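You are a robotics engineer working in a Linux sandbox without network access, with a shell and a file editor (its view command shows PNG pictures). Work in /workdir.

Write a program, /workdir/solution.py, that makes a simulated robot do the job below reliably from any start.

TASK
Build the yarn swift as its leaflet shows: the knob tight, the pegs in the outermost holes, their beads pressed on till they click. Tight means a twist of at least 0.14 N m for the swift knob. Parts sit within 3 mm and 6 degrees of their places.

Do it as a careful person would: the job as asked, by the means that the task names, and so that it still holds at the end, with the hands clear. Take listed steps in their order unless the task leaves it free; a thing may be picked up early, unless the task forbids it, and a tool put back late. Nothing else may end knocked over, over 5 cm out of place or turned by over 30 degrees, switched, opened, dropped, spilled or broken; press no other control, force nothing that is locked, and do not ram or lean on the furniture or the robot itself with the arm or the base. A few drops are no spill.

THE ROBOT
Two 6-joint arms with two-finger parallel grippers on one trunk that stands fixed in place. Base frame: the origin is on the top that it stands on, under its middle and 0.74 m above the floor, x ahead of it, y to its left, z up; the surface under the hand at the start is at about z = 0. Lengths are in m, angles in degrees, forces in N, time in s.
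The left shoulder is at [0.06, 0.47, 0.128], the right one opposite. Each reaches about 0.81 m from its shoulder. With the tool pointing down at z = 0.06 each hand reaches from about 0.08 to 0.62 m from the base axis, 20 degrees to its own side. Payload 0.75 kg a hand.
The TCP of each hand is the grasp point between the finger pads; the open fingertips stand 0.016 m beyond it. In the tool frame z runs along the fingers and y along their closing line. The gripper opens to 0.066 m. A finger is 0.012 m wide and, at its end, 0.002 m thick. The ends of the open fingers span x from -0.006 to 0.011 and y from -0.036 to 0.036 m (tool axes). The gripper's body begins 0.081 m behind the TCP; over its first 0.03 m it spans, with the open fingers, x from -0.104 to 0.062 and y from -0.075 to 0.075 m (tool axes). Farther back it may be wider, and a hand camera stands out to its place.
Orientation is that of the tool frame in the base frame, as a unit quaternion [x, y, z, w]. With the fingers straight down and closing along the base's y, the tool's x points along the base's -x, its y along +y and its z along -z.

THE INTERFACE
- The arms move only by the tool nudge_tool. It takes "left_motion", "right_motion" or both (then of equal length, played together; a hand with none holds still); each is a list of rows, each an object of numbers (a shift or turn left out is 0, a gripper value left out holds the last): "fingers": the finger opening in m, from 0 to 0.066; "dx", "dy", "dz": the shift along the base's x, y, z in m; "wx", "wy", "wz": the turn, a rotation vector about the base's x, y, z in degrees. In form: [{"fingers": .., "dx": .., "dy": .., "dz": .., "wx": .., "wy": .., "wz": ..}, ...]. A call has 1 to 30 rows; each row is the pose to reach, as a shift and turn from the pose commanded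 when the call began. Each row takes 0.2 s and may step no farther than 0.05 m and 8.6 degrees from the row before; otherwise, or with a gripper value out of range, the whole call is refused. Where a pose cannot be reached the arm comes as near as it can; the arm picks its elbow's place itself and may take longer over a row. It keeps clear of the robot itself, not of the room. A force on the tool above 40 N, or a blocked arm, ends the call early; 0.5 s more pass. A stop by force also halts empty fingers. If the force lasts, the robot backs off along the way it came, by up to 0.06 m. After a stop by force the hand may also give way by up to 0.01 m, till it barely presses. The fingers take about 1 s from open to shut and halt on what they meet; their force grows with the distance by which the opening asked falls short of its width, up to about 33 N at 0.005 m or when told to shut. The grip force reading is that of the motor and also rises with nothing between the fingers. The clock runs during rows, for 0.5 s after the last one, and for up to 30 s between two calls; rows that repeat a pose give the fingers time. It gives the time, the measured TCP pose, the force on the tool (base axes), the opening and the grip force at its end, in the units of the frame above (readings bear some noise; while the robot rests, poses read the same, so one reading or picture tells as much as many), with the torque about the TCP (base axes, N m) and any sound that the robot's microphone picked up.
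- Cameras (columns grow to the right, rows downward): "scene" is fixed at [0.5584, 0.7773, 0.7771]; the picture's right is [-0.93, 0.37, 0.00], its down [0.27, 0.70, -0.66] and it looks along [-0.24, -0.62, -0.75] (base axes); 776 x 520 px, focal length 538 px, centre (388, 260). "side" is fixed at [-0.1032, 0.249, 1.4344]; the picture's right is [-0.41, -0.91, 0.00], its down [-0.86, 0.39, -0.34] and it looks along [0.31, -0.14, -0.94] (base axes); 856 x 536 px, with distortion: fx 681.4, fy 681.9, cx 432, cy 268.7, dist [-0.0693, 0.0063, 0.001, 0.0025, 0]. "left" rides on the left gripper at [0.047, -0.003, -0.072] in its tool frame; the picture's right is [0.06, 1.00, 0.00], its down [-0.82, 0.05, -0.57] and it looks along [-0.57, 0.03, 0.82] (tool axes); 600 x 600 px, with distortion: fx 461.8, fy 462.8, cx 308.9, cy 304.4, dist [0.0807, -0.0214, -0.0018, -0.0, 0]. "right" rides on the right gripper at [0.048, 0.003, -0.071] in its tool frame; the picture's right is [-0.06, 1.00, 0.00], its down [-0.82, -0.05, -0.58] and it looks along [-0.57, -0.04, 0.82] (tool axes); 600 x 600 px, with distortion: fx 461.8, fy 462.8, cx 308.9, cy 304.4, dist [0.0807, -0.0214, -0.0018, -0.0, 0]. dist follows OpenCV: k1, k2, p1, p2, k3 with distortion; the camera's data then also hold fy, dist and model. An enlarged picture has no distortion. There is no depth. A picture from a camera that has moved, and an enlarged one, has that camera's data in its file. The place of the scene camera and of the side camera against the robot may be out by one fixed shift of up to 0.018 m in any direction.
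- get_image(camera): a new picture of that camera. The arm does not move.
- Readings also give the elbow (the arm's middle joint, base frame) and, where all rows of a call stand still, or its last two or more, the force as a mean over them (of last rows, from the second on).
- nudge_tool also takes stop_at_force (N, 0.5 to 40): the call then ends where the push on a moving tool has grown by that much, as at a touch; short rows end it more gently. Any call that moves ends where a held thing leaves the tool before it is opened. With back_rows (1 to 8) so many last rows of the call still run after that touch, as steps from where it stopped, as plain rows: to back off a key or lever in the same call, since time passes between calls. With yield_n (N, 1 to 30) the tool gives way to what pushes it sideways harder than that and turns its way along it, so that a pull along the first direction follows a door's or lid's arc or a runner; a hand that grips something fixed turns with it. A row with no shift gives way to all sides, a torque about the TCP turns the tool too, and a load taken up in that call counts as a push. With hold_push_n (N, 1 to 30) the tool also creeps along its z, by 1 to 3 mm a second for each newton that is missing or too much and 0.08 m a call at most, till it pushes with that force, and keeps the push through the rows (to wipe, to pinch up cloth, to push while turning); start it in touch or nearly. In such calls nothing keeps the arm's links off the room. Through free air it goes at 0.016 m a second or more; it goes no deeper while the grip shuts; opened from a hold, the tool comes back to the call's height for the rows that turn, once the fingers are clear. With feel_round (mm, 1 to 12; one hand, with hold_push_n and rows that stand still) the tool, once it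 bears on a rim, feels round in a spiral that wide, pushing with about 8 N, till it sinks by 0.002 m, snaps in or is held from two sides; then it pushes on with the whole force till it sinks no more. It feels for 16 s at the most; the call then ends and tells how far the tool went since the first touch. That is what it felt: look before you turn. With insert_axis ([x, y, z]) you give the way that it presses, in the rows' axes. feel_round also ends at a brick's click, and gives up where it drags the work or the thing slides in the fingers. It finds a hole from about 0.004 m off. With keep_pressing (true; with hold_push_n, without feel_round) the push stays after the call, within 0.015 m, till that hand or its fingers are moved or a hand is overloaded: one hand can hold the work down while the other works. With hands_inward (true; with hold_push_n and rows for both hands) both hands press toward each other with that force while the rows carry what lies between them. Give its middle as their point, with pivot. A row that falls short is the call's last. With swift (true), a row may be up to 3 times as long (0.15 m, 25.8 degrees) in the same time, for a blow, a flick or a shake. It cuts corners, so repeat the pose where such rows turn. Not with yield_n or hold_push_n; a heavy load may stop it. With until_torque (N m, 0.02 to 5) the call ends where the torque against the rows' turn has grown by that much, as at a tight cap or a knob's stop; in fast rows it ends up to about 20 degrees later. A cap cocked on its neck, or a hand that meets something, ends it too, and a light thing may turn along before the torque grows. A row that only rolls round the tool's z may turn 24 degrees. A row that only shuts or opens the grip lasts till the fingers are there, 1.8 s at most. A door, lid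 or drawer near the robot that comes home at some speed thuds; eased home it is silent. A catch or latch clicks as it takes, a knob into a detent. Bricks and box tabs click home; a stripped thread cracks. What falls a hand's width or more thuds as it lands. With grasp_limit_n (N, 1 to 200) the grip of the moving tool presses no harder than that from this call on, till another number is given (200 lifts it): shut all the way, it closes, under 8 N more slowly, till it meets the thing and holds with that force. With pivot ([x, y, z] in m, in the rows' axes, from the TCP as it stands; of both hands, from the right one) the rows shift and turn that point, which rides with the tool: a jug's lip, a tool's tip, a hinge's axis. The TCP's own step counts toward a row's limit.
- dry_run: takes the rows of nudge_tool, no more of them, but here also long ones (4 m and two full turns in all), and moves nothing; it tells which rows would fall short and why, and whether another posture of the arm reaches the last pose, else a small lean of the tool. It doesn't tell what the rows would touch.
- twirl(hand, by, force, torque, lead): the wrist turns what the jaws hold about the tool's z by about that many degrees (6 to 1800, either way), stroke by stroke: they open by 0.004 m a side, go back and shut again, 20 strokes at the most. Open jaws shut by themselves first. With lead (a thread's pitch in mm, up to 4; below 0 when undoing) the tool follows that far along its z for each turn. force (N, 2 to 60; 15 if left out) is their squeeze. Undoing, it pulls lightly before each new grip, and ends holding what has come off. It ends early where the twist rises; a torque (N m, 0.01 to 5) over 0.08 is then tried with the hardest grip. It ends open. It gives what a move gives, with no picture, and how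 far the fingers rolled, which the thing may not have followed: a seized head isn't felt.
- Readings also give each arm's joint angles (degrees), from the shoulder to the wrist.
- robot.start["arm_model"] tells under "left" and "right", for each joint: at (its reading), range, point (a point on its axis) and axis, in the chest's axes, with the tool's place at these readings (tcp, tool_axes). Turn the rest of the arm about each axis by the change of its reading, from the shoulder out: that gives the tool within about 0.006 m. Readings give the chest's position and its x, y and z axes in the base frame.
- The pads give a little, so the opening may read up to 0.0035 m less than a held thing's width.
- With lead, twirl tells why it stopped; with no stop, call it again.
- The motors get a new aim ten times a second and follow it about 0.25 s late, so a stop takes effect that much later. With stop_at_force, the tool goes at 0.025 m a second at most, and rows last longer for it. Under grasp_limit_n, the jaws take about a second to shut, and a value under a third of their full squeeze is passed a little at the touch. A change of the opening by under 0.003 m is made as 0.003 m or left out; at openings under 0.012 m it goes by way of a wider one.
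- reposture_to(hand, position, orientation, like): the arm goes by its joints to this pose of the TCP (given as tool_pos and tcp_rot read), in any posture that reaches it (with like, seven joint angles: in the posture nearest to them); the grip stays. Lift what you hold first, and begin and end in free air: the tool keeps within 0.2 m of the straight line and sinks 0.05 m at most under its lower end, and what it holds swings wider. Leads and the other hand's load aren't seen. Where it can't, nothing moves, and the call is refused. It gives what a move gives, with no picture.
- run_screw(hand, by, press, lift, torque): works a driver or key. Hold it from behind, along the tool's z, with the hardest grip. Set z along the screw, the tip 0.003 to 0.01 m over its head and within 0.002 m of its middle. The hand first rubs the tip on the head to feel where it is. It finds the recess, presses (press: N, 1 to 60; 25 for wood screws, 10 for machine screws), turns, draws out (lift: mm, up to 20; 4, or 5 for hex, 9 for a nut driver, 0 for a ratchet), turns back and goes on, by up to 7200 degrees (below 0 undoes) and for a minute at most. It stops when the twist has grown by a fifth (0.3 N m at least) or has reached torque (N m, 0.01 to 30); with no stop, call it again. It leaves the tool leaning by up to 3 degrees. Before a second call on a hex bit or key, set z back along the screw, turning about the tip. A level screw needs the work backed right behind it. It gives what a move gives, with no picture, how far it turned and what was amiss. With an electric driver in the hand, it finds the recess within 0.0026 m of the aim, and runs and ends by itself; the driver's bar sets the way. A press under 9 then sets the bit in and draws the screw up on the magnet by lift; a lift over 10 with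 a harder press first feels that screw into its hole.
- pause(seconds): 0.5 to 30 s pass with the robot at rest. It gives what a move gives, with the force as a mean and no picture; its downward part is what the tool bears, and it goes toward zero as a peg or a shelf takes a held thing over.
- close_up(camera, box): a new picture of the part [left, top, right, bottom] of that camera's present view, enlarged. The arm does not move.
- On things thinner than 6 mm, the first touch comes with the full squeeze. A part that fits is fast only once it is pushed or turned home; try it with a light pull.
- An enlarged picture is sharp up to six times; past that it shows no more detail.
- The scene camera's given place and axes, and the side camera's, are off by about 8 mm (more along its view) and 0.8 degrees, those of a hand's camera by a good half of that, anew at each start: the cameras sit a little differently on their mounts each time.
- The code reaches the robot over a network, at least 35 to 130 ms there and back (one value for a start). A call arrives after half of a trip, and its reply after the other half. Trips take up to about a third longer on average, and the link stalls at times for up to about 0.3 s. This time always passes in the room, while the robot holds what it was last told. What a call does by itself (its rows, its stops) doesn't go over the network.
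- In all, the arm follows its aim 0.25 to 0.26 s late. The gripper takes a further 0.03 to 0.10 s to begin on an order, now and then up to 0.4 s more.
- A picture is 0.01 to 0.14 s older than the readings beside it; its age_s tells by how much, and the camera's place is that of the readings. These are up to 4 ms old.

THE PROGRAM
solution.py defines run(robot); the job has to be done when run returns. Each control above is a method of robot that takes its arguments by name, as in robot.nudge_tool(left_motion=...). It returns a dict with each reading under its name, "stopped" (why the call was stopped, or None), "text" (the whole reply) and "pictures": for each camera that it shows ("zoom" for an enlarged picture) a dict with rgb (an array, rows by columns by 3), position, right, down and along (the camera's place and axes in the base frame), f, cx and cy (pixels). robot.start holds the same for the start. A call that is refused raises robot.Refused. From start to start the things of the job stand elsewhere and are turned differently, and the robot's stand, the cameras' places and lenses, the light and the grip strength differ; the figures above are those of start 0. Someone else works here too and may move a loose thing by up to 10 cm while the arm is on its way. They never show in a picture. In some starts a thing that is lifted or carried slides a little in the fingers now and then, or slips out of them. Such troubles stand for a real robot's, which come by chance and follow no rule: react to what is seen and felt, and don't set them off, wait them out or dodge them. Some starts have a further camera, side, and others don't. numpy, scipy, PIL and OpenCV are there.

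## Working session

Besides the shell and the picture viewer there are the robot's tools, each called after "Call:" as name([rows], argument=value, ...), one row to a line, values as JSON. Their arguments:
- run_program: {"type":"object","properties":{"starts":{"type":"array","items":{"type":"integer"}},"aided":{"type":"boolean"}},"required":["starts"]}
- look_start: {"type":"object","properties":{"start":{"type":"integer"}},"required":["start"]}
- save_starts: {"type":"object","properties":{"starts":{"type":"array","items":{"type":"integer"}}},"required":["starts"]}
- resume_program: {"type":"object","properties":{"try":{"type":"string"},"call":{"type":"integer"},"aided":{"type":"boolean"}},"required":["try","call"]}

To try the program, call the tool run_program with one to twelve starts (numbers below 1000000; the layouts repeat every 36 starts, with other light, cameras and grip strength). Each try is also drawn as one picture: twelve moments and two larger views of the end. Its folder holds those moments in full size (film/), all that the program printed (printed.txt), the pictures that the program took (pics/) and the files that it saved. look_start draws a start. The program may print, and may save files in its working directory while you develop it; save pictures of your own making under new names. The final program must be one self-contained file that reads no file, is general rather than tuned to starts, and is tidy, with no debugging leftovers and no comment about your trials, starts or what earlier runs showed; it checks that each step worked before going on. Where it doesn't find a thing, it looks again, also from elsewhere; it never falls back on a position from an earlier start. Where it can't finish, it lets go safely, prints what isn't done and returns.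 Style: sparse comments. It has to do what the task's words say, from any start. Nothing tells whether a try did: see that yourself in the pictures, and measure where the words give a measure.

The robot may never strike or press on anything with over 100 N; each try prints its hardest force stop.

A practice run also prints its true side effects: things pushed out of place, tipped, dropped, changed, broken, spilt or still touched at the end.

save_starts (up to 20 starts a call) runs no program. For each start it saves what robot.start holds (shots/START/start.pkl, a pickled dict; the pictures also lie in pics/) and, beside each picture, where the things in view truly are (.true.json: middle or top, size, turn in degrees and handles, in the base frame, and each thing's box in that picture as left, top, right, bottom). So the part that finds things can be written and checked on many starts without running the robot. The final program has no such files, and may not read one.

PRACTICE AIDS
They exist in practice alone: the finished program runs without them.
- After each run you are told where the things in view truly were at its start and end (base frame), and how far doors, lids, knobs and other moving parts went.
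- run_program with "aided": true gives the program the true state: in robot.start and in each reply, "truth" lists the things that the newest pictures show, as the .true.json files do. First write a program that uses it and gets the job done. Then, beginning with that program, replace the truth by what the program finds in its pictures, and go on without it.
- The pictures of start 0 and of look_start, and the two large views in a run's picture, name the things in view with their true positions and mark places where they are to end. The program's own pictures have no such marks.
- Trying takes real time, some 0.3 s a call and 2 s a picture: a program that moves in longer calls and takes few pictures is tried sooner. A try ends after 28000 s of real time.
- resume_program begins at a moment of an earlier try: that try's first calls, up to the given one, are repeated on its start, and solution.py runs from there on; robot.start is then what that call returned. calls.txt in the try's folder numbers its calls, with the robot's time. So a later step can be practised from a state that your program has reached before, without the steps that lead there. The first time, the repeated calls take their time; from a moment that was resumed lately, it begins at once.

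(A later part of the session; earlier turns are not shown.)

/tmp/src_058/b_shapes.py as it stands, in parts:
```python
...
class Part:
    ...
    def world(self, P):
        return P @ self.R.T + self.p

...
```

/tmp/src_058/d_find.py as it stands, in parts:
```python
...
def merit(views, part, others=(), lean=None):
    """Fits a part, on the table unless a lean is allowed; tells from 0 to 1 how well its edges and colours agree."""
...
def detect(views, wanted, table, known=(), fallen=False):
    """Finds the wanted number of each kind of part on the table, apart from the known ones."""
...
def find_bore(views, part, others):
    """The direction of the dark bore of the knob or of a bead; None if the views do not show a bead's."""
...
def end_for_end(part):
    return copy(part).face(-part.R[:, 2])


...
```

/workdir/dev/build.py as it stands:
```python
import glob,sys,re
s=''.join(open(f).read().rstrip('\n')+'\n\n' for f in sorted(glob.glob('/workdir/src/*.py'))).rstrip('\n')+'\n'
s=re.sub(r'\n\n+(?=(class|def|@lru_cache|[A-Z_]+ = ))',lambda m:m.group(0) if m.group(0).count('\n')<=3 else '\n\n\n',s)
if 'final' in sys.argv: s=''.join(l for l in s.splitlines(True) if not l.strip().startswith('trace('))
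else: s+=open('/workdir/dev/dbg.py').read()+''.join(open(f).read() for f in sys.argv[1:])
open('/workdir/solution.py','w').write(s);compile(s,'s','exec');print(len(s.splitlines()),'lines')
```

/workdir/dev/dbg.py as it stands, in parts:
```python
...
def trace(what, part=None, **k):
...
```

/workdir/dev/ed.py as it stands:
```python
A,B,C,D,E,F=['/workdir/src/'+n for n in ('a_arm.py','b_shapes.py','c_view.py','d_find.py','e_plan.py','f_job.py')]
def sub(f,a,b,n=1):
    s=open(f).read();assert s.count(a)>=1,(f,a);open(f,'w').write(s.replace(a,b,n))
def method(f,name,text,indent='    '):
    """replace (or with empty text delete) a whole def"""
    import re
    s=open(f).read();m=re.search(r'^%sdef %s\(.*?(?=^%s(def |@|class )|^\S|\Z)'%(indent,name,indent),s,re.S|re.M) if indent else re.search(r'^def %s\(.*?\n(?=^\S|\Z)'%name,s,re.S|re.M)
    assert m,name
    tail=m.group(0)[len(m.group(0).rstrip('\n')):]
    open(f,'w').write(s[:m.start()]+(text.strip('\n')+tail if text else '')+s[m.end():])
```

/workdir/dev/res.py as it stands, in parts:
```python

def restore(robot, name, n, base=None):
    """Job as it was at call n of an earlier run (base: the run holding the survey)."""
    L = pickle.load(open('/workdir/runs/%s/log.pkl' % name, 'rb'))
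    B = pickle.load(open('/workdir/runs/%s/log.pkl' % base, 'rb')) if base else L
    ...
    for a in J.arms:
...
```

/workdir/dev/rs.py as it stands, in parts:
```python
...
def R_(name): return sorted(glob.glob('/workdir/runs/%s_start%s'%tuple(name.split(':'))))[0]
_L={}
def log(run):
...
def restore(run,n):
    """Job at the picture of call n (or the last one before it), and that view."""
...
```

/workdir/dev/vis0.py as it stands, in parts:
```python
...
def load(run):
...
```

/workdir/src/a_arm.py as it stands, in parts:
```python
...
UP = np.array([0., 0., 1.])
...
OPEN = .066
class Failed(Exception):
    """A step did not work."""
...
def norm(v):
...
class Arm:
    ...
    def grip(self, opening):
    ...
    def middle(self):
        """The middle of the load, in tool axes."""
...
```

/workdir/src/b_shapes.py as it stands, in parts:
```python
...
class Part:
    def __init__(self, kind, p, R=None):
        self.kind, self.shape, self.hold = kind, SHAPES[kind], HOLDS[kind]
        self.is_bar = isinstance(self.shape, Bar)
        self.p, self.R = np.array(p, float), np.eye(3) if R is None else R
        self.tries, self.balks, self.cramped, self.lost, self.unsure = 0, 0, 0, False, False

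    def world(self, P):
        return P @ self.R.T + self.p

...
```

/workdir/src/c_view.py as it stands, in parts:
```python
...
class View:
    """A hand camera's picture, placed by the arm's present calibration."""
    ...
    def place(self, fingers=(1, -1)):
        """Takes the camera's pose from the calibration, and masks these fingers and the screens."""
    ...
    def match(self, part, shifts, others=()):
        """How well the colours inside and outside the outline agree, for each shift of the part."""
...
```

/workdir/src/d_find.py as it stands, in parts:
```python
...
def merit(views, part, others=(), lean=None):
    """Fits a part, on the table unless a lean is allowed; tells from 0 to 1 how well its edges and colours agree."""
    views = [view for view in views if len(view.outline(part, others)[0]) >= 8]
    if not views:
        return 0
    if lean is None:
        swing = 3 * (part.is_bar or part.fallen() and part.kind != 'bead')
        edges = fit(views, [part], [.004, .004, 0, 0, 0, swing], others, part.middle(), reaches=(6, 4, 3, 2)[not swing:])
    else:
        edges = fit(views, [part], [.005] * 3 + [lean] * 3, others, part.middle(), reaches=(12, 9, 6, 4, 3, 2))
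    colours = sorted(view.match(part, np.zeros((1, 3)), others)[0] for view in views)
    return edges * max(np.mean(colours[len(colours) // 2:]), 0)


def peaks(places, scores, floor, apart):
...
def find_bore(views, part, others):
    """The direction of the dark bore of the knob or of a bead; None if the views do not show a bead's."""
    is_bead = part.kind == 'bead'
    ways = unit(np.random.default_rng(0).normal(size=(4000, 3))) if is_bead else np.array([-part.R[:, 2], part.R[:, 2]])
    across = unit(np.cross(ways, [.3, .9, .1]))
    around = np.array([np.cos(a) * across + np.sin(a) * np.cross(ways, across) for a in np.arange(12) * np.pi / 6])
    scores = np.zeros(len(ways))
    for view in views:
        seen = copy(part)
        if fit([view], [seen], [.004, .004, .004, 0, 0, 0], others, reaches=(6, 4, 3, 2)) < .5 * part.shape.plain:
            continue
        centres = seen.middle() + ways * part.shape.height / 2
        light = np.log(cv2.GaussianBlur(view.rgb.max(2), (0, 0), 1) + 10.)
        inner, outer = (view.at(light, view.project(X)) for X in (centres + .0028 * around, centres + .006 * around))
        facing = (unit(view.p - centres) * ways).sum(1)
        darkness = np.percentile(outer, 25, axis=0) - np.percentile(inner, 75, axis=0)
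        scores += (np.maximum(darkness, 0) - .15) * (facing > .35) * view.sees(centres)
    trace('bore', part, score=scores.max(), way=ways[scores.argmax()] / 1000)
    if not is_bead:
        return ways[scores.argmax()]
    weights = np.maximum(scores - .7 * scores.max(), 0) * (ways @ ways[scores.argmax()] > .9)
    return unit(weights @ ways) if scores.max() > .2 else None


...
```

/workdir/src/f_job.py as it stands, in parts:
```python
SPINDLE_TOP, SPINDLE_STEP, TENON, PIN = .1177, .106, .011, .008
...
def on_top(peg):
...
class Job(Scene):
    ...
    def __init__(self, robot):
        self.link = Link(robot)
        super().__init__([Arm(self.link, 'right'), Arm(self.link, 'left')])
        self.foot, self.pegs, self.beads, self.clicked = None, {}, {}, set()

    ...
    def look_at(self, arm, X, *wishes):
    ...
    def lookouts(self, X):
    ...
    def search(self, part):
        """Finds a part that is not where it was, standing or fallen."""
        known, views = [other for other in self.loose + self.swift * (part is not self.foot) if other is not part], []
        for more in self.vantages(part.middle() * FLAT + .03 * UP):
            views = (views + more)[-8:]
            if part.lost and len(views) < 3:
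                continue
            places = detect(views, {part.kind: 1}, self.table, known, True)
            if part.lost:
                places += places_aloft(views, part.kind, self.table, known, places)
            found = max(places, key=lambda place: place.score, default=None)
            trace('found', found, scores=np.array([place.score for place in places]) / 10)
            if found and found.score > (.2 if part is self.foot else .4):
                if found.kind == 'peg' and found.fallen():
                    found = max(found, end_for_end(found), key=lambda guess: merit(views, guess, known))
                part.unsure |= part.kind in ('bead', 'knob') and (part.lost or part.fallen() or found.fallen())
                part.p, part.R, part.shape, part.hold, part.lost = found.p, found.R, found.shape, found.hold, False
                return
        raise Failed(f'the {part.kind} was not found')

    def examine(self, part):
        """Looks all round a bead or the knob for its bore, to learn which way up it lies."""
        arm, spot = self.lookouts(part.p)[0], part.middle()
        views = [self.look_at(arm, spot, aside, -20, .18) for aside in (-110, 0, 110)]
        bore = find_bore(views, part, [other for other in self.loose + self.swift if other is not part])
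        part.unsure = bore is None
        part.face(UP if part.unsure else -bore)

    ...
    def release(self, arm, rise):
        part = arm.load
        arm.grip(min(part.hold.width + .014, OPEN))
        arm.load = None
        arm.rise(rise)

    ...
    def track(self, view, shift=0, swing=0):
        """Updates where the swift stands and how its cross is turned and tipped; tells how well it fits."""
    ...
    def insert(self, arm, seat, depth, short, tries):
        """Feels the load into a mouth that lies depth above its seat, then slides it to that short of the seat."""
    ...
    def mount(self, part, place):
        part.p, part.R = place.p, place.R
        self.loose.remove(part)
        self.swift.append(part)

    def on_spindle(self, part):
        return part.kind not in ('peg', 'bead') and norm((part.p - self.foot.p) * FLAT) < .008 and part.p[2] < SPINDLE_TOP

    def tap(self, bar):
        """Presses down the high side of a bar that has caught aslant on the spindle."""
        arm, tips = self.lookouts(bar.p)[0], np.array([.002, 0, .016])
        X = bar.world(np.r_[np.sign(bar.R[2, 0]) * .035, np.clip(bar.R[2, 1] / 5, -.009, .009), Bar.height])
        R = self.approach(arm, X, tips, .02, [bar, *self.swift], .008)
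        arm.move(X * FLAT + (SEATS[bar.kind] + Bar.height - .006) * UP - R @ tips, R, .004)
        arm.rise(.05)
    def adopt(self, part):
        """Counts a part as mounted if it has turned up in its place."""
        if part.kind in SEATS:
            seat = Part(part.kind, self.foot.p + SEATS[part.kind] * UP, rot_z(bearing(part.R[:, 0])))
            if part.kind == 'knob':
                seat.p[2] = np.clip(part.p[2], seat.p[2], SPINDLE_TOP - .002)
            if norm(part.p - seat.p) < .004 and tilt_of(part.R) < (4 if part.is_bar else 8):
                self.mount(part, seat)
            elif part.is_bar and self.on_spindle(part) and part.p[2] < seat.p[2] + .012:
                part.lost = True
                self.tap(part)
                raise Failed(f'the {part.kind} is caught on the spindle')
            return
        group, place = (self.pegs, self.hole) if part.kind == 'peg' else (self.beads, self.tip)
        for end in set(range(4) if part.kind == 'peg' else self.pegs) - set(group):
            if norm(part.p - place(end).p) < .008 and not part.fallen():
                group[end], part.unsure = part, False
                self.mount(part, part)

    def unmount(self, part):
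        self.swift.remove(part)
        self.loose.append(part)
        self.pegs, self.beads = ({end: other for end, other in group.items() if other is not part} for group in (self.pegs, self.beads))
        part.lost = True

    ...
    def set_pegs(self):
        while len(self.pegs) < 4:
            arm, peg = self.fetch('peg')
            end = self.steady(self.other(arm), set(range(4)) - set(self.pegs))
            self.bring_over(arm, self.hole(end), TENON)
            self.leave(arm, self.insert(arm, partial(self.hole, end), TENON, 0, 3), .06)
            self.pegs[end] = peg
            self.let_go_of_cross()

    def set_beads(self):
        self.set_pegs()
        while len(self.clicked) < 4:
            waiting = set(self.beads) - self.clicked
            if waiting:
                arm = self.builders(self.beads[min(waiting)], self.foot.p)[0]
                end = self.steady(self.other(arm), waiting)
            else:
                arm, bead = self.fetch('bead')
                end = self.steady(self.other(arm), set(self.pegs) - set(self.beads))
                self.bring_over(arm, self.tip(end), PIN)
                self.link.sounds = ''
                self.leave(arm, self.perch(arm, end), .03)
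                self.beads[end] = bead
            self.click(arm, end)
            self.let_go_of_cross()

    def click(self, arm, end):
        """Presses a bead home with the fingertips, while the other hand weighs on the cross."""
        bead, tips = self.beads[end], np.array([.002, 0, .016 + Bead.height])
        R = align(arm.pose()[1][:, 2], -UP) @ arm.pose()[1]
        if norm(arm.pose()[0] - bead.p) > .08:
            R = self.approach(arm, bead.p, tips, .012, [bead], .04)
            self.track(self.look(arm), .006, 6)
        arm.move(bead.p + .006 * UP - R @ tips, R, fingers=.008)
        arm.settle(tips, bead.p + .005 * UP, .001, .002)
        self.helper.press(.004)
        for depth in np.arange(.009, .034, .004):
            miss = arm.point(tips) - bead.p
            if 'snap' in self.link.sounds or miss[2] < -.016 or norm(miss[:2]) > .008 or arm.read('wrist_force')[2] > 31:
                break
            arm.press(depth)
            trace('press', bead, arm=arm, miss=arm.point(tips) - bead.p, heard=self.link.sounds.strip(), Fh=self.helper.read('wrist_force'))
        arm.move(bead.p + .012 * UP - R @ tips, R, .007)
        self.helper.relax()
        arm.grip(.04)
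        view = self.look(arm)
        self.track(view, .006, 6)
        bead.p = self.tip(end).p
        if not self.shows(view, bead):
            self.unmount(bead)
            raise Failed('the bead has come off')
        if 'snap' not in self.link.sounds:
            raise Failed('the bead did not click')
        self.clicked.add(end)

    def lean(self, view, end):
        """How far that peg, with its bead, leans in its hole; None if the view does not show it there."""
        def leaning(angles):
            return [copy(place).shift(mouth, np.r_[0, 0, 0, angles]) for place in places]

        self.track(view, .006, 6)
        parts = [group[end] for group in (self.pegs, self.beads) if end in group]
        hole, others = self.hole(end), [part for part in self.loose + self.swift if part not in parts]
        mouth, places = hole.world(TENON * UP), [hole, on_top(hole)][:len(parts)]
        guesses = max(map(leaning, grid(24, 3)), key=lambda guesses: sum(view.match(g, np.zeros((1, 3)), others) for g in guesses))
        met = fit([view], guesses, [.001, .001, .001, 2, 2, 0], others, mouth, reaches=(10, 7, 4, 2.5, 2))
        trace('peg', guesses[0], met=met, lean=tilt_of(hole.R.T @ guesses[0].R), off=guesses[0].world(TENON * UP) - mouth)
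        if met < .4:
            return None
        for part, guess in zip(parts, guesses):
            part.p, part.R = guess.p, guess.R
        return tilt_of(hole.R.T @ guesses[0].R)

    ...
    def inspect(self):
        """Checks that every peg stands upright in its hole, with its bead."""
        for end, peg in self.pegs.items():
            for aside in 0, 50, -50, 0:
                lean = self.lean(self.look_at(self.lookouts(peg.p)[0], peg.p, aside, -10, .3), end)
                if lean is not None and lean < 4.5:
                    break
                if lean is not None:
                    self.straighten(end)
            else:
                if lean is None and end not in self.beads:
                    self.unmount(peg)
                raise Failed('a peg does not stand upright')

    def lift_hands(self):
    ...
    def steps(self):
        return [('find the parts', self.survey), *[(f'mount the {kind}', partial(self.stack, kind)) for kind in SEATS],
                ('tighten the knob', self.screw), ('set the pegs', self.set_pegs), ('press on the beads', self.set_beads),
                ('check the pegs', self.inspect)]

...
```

```bash
cd /workdir; grep -h " peg peg" runs/0[45][0-9]_*/trace.txt runs/060*/trace.txt | grep -o "met=[0-9.]*" | cut -c5- | sort -n | awk '{a[NR]=$1} END{print NR, a[1],a[2],a[3],a[4],a[5],a[6],a[8],a[12],a[int(NR/10)],a[int(NR/2)]}'; cat > /tmp/e5.py <<'EOF'
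import sys
sys.path.insert(0,'dev')
from ed import *
sub(D,'''        centres = seen.middle() + ways * part.shape.height / 2
''','''        centres = seen.middle() + .01 * ways
''')
sub(D,"(centres + .0028 * around, centres + .006 * around)","(centres + .0022 * around, centres + .006 * around)")
sub(D,"np.percentile(inner, 75, axis=0)","np.percentile(inner, 60, axis=0)")
sub(D,"(facing > .35)","(facing > .3)")
sub(D,"if scores.max() > .2 else None","if scores.max() > .1 else None")
sub(F,'''        arm, spot = self.lookouts(part.p)[0], part.middle()
        views = [self.look_at(arm, spot, aside, -20, .18) for aside in (-110, 0, 110)]
        bore = find_bore(views, part, [other for other in self.loose + self.swift if other is not part])
        part.unsure''','''        arm, views = self.lookouts(part.p)[0], []
        for asides in (-110, 0, 110), (150, 55, -55, -150):
            views += [self.look_at(arm, part.middle(), aside, -20, .18) for aside in asides]
            bore = find_bore(views, part, [other for other in self.loose + self.swift if other is not part])
            if bore is not None:
                break
        part.unsure''')
sub(F,"found.score > (.2 if part is self.foot else .4):","found.score > {'foot': .2, 'bead': .54}.get(part.kind, .4):")
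sub(B,'''        self.tries, self.balks, self.cramped, self.lost, self.unsure = 0, 0, 0, False, False
''','''        self.tries, self.balks, self.cramped, self.lost, self.unsure = 0, 0, 0, False, False
        # The bead that has clicked onto a peg, and goes wherever the peg goes.
        self.bead = None
''')
sub(F,"        self.foot, self.pegs, self.beads, self.clicked = None, {}, {}, set()","        self.foot, self.pegs, self.beads = None, {}, {}")
sub(F,"        arm.grip(min(part.hold.width + .014, OPEN))\n        arm.load = None","        arm.grip(min((part.bead or part).hold.width + .014, OPEN))\n        arm.load = None")
sub(F,'''        self.loose.remove(part)
        self.swift.append(part)
''','''        self.loose.remove(part)
        self.swift.append(part)
        if part.bead:
            part.bead.p, part.bead.R = on_top(part).p, part.R
            self.swift.append(part.bead)

    def record(self, end, part):
        """Notes at which end of the cross a peg or a bead is."""
        (self.pegs if part.kind == 'peg' else self.beads)[end] = part
        if part.bead:
            self.beads[end] = part.bead
''')
sub(F,'''                group[end], part.unsure = part, False
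                self.mount(part, part)
''','''                part.unsure = False
                self.mount(part, part)
                self.record(end, part)
''')
sub(F,'''        self.swift.remove(part)
        self.loose.append(part)
        self.pegs, self.beads = ({end: other for end, other in group.items() if other is not part} for group in (self.pegs, self.beads))
''','''        self.swift = [other for other in self.swift if other not in (part, part.bead)]
        self.loose.append(part)
        self.pegs, self.beads = ({end: other for end, other in group.items() if other in self.swift} for group in (self.pegs, self.beads))
''')
sub(F,"            self.pegs[end] = peg\n            self.let_go","            self.record(end, peg)\n            self.let_go")
sub(F,'''        while len(self.clicked) < 4:
            waiting = set(self.beads) - self.clicked
''','''        while not all(peg.bead for peg in self.pegs.values()):
            waiting = {end for end in self.beads if not self.pegs[end].bead}
''')
sub(F,"                self.beads[end] = bead\n            self.click","                self.record(end, bead)\n            self.click")
sub(F,"        self.clicked.add(end)\n","        self.pegs[end].bead = bead\n")
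sub(F,'''        if met < .4:
            return None
        for part''','''        if met < .45 or any(view.match(bead, np.zeros((1, 3)), others)[0] < .3 for bead in guesses[1:]):
            return None
        for part''')
sub(F,"off=guesses[0].world(TENON * UP) - mouth)","off=guesses[0].world(TENON * UP) - mouth, col=view.match(guesses[-1], np.zeros((1, 3)), others)[0])")
sub(F,'''                if lean is None and end not in self.beads:
                    self.unmount(peg)
                raise Failed('a peg does not stand upright')
''','''                if lean is None:
                    self.unmount(self.beads[end] if end in self.beads and not peg.bead else peg)
                raise Failed('a peg does not stand upright')

    def finish(self):
        """Puts back whatever has come off, until the pegs pass the check."""
        self.set_beads()
        self.inspect()
''')
sub(F,"('check the pegs', self.inspect)]","('check the pegs', self.finish)]")
EOF
python3 /tmp/e5.py; grep -n "clicked" src/*.py dev/dbg.py dev/res.py; python3 dev/build.py; cat dev/x_knob.py; cd dev; cat > t37.py <<'EOF'
from rs import *
import json,off,re,rs
out=[]
off.trace=lambda *a,**k:out.append((a,k))
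# true pegs
S=[]
for run in sorted(glob.glob('/workdir/runs/05[478]_*')):
    for l in open(run+'/trace.txt'):
        m=re.match(r'(\d+) \d+s peg peg (\[.*?\])',l)
        if not m: continue
        J,v=restore(run,int(m[1]));X=np.array(eval(m[2]))/1000;end=min(J.pegs,key=lambda e:norm(J.pegs[e].p-X))
        if end in J.beads: r=J.lean(v,end);S.append((round(float(out[-1][1]['col']),2),round(float(out[-1][1]['met']),2),r is not None))
    rs._L.clear()
print(len(S),sorted(S)[:6],sorted(S,key=lambda s:s[1])[:4])
L=log(R_('060:126'));last=[l[2]['n'] for l in L[1:] if l[2]['pictures']][-1]
run='/workdir/runs/059_start126'
calls=[l.split() for l in open(run+'/calls.txt') if 'get_image' in l]
fs=sorted((f for f in glob.glob(run+'/pics/*.png') if not f.split('/')[-1].startswith('000_')),key=lambda f:int(f.split('/')[-1].split('_')[0]));fs=fs[len(fs)-len(calls):]
F={int(c[0]):f for c,f in zip(calls,fs)}
def V(J,n,gap=.066):
    f=F[n];pic=json.load(open(f[:-3]+'json'));pic['rgb']=cv2.imread(f)[:,:,::-1].copy();arm=[a for a in J.arms if a.name==f.split('_')[-1][:-4]][0]
    v=View(arm,pic);v.gap=gap;v.place();return v
for n in 675,677,679,681,691,693:
    J,_=restore(R_('060:126'),last);d=np.array([.239,-.011,0])-J.foot.p
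    for p in J.swift:p.p=p.p+d
    J.track(V(J,689),.006,90);end=min(J.pegs,key=lambda e:J.pegs[e].p[0]);r=J.lean(V(J,n),end);print(n,r,{k:np.round(v,2) for k,v in out[-1][1].items() if k in('met','col')})
J,_=restore(R_('060:126'),last)
for p in J.swift:p.p=p.p+d
v=V(J,633);J.track(v,.006,90);known=J.swift[:7]
for p in detect([v],{'peg':1},J.table,known,True): print(p.middle(),p.R[:,2],p.score,merit([v],end_for_end(p),known))
EOF
python3 t37.py
```

```text
841 0 0 0 0 0 0.37 0.43 0.56 0.71 0.82
src/b_shapes.py:178:        # The bead that has clicked onto a peg, and goes wherever the peg goes.
dev/res.py:12:    J.pegs = {k: P[i] for k, i in st['pegs'].items()}; J.beads = {k: P[i] for k, i in st['beads'].items()}; J.clicked = set(J.beads)
2555 lines

_aim, _shows, _steps, _start = Job.aim, Job.shows, Job.steps, Job.start_thread
X_ = {'n': 0}
def _mode(): return MODES[round(LOG[0][2]['left_tool_pos'][0], 4)] if round(LOG[0][2]['left_tool_pos'][0], 4) in MODES else int(abs(LOG[0][2]['left_tool_pos'][0]) * 1e4) % 3
def _aim2(self, arm, place, depth):
    if place.kind == 'knob' and not X_['n'] and _mode() in (0, 2):
        X_['n'] = 1; TR.append('MODE %d' % _mode())
        place = place.moved(np.array([.004, .003, 0]))
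        if _mode() == 2:
            X_['fake'] = True
    return _aim(self, arm, place, depth)
def _start2(self, arm, seat, depth):
    if _mode() == 2 and not X_['n']:
        self.sight(arm); X, R = self.aim(arm, seat(), depth); arm.rub(arm.offset, X, 2, .0012)
        return seat().moved(.006 * UP)
    return _start(self, arm, seat, depth)
def _shows2(self, view, part):
    if part.kind == 'knob' and _mode() == 1 and sys._getframe(1).f_code.co_name == 'screw' and not X_['n']:
        X_['n'] = 1; TR.append('MODE 1'); return False
    return _shows(self, view, part)
Job.aim, Job.shows, Job.start_thread = _aim2, _shows2, _start2
Job.steps = lambda self: _steps(self)[:8]
MODES = {}
96 [(0.67, 0.7, True), (0.77, 0.88, True), (0.78, 0.85, True), (0.8, 0.88, True), (0.8, 0.91, True), (0.81, 0.82, True)] [(0.84, 0.6, True), (0.67, 0.7, True), (0.99, 0.7, True), (0.99, 0.71, True)]
675 None {'met': np.float64(0.24), 'col': np.float64(0.0)}
677 None {'met': np.float64(0.5), 'col': np.float64(0.0)}
679 None {'met': np.float64(0.26), 'col': np.float64(0.0)}
681 None {'met': np.float64(0.15), 'col': np.float64(0.0)}
691 None {'met': np.float64(0.25), 'col': np.float64(0.0)}
693 None {'met': np.float64(0.28), 'col': np.float64(0.0)}
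[ 0.2176 -0.1319  0.008 ] [ 0.9797  0.2005 -0.    ] 0.6208033916269211 0.7399159663865549
```

```bash
cd /workdir; ls src dev; wc -l src/*; cat dev/x_knob.py; cat dev/dbg.py; cat dev/build.py
```

```text
dev:
a1.py
a2.py
a3.py
base0.py
bt.py
bt2.py
build.py
c1.py
c2.py
c3.py
c4.py
colours.pkl
core0.py
dbg.py
drop.py
e1.py
e10.py
e11.py
e12.py
e13.py
e14.py
e15.py
e2.py
e3.py
e4.py
e5.py
e6.py
e6lib.py
e7.py
e8.py
e9.py
ed.py
f1.py
f2.py
f3.py
g1.py
g2.py
h1.py
h2.py
h3.py
h4.py
j1.py
k1.py
kin.py
layouts.py
lg.py
lg2.py
lg3.py
lint.py
m1.py
mk.py
mos.py
off.py
p1.py
pg.py
pg2.py
plotlay.py
pv.py
r1.py
r2.py
r3.py
res.py
rs.py
s1.py
site2.py
t1.py
t10.py
t11.py
t12.py
t13.py
t14.py
t15.py
t16.py
t17.py
t18.py
t19.py
t2.py
t20.py
t21.py
t22.py
t23.py
t24.py
t25.py
t26.py
t27.py
t28.py
t3.py
t30.py
t31.py
t32.py
t33.py
t34.py
t35.py
t36.py
t37.py
t4.py
t5.py
t6.py
t7.py
t8.py
t9.py
tags.py
v1.py
v2.py
v3.py
v4.py
v5.py
v6.py
v7.py
vis0.py
x1.py
x2.py
x_bar.py
x_base.py
x_knob.py
x_leaf.py
x_pitch.py
x_tap.py

src:
a_arm.py
b_shapes.py
c_view.py
d_find.py
e_plan.py
f_job.py
   431 src/a_arm.py
   224 src/b_shapes.py
   277 src/c_view.py
   253 src/d_find.py
   183 src/e_plan.py
  1101 src/f_job.py
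  2469 total

_aim, _shows, _steps, _start = Job.aim, Job.shows, Job.steps, Job.start_thread
X_ = {'n': 0}
def _mode(): return MODES[round(LOG[0][2]['left_tool_pos'][0], 4)] if round(LOG[0][2]['left_tool_pos'][0], 4) in MODES else int(abs(LOG[0][2]['left_tool_pos'][0]) * 1e4) % 3
def _aim2(self, arm, place, depth):
    if place.kind == 'knob' and not X_['n'] and _mode() in (0, 2):
        X_['n'] = 1; TR.append('MODE %d' % _mode())
        place = place.moved(np.array([.004, .003, 0]))
        if _mode() == 2:
            X_['fake'] = True
    return _aim(self, arm, place, depth)
def _start2(self, arm, seat, depth):
    if _mode() == 2 and not X_['n']:
        self.sight(arm); X, R = self.aim(arm, seat(), depth); arm.rub(arm.offset, X, 2, .0012)
        return seat().moved(.006 * UP)
    return _start(self, arm, seat, depth)
def _shows2(self, view, part):
    if part.kind == 'knob' and _mode() == 1 and sys._getframe(1).f_code.co_name == 'screw' and not X_['n']:
        X_['n'] = 1; TR.append('MODE 1'); return False
    return _shows(self, view, part)
Job.aim, Job.shows, Job.start_thread = _aim2, _shows2, _start2
Job.steps = lambda self: _steps(self)[:8]
MODES = {}


# ---------------- debug tail ----------------
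import pickle, time, traceback, sys
np.set_printoptions(precision=4, suppress=True, linewidth=200)
LOG, TR = [], []
KIND={'swift foot':'foot','turned column':'column','bearing ring':'ring','brass collar':'collar','teal swift arm':'teal arm','orange swift arm':'orange arm','swift peg':'peg','swift knob':'knob','peg bead':'bead'}
def _strip(r):
    d = {k: v for k, v in r.items() if k not in ('pictures', 'text')}
    d['pictures'] = {c: {k: v for k, v in p.items() if k != 'rgb'} for c, p in r.get('pictures', {}).items()}
    return d
JOB = [None]
_init = Job.__init__
def _i(s, r):
    _init(s, r); JOB[0] = s
Job.__init__ = _i
def _state(j):
    a = lambda x: None if x is None else np.array(x)
    P = j.swift + j.loose; ix = lambda p: P.index(p) if p in P else None
    return dict(parts=[(p.kind, a(p.p), a(p.R)) for p in P], nswift=len(j.swift), pegs={k: ix(v) for k, v in j.pegs.items()}, beads={k: ix(v) for k, v in j.beads.items()},
                helper=j.helper and j.helper.name, arms={m.name: (a(m.errors), a(m.command), ix(m.load), a(m.offset), a(m.load_axes), a(m.table_colour), m.mount) for m in j.arms})
class Spy:
    def __init__(s, robot):
        s.r = robot; s.start = robot.start; s.Refused = robot.Refused; s.truth = robot.start.get('truth'); s.n = 0; s.clock = 0
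        LOG.append(('start', {}, _strip(robot.start), ''))
    def __getattr__(s, name):
        def f(**kw):
            fr = sys._getframe(1); st = []
            while fr and len(st) < 12:
                st.append(fr.f_code.co_name); fr = fr.f_back
            r = getattr(s.r, name)(**kw); s.n += 1; s.clock = r.get('clock', s.clock)
            if 'truth' in r: s.truth = r['truth']
            d = _strip(r); d['n'] = s.n; d['stack'] = st
            if d['pictures'] and JOB[0]: d['state'] = _state(JOB[0])
            if r.get('stopped') or r.get('heard'): TR.append('%d %s %s %s' % (s.n, st[2:6], r.get('heard') or '', (r.get('stopped') or '')[:100]))
            LOG.append((name, kw, d, '')); return r
        return f
def _f(v):
    if isinstance(v, np.ndarray): return str((v * 1000).round(1).tolist()).replace(' ', '')
    if isinstance(v, float): return '%.2f' % v
    return str(v)[:60]
def trace(what, part=None, **k):
    o = ['%d %.0fs %s' % (SPY.n, SPY.clock, what)]
    if part is not None:
        o.append('%s %s' % (part.kind, _f(part.p)))
        T = [t for t in SPY.truth or [] if KIND.get(t['name']) == part.kind]
        if T and what in ('confirm', 'gripped', 'load', 'seated', 'found', 'knob', 'track', 'peg'):
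            c = part.world(UP * (part.shape.height / 2)); t = min(T, key=lambda t: norm(t['centre'] - c))
            o.append('err%s tilt%d/%.1f' % (_f(c - t['centre']), t['tilt'], tilt_of(part.R)))
    a = k.pop('arm', None)
    if a:
        o.append('%s g%.1f F%s' % (a.name[0], a.read('finger_gap') * 1000, str(a.read('wrist_force')).replace(' ', '')))
        if what in ('stroke', 'tight'): o.append('T%.2f q6 %.1f %s' % (a.read('wrist_torque')[2], a.joints()[5], _f(a.pose()[0])))
        if what in ('gripped', 'load'): o.append('off' + _f(a.offset))
    if 'plan' in k: p = k.pop('plan'); o.append('cost%.1f pitch%.0f' % (p.cost, 180 - tilt_of(p.R)))
    if 'cross' in k:
        c = k.pop('cross')
        if c:
            t = [t for t in SPY.truth or [] if KIND.get(t['name']) == 'teal arm']
            o.append('yaw%.1f tilt%.1f' % (bearing(c[0].R[:, 0]), tilt_of(c[0].R)) + (' (%d,%d)' % (t[0]['yaw'], t[0]['tilt']) if t else ''))
    if 'view' in k:
        v, j = k.pop('view'), k.pop('job'); c = copy(part); oth = [p for p in j.loose + j.swift if p is not part]
        m = fit([v], [c], [.0005, .0005, .002, 0, 0, 0], oth); o.append('met%.2f d%s match%.2f' % (m, _f(c.p - part.p), v.match(c, np.zeros((1, 3)), oth)[0]))
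    TR.append(' '.join(o + ['%s=%s' % (n, _f(v)) for n, v in k.items()]))
_run = run
def run(robot):
    global SPY
    SPY = Spy(robot); t0 = time.process_time()
    try: _run(SPY)
    except Exception:
        e = traceback.format_exc(); TR.append(e); print(' '.join(l.split()[-1] for l in e.split('\n') if ', line' in l), e.strip().split('\n')[-1][:200])
    finally:
        j = JOB[0]; pickle.dump(LOG, open('log.pkl', 'wb')); open('trace.txt', 'w').write('\n'.join(TR) + '\n')
        if j and j.table: pickle.dump((j.table.__dict__, j.fixed, _state(j)), open('end.pkl', 'wb'))
        first, mv = {}, {}
        for l in LOG:
            for t in l[2].get('truth') or []:
                n = t['name']
                if n in KIND or 'pillar' in n or 'brick' in n and 'leaflet' not in n: continue
                c = np.array(t.get('centre', t.get('top'))); first.setdefault(n, c); d = norm(c - first[n])
                if d > .0025 and d > mv.get(n, (0, 0))[0] / 1000 + .002: mv[n] = (int(d * 1000), mv.get(n, (0, l[2].get('n')))[1])
        if mv: print('MOVED', mv)
        print('cpu %.0f s, %d calls, %d mounted' % (time.process_time() - t0, SPY.n, len(j.swift) if j else 0), [' '.join(l.split()[:1] + l.split()[3:])[:48] for l in TR if 'FAILED' in l][:8])
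import glob,sys,re
s=''.join(open(f).read().rstrip('\n')+'\n\n' for f in sorted(glob.glob('/workdir/src/*.py'))).rstrip('\n')+'\n'
s=re.sub(r'\n\n+(?=(class|def|@lru_cache|[A-Z_]+ = ))',lambda m:m.group(0) if m.group(0).count('\n')<=3 else '\n\n\n',s)
if 'final' in sys.argv: s=''.join(l for l in s.splitlines(True) if not l.strip().startswith('trace('))
else: s+=open('/workdir/dev/dbg.py').read()+''.join(open(f).read() for f in sys.argv[1:])
open('/workdir/solution.py','w').write(s);compile(s,'s','exec');print(len(s.splitlines()),'lines')
```

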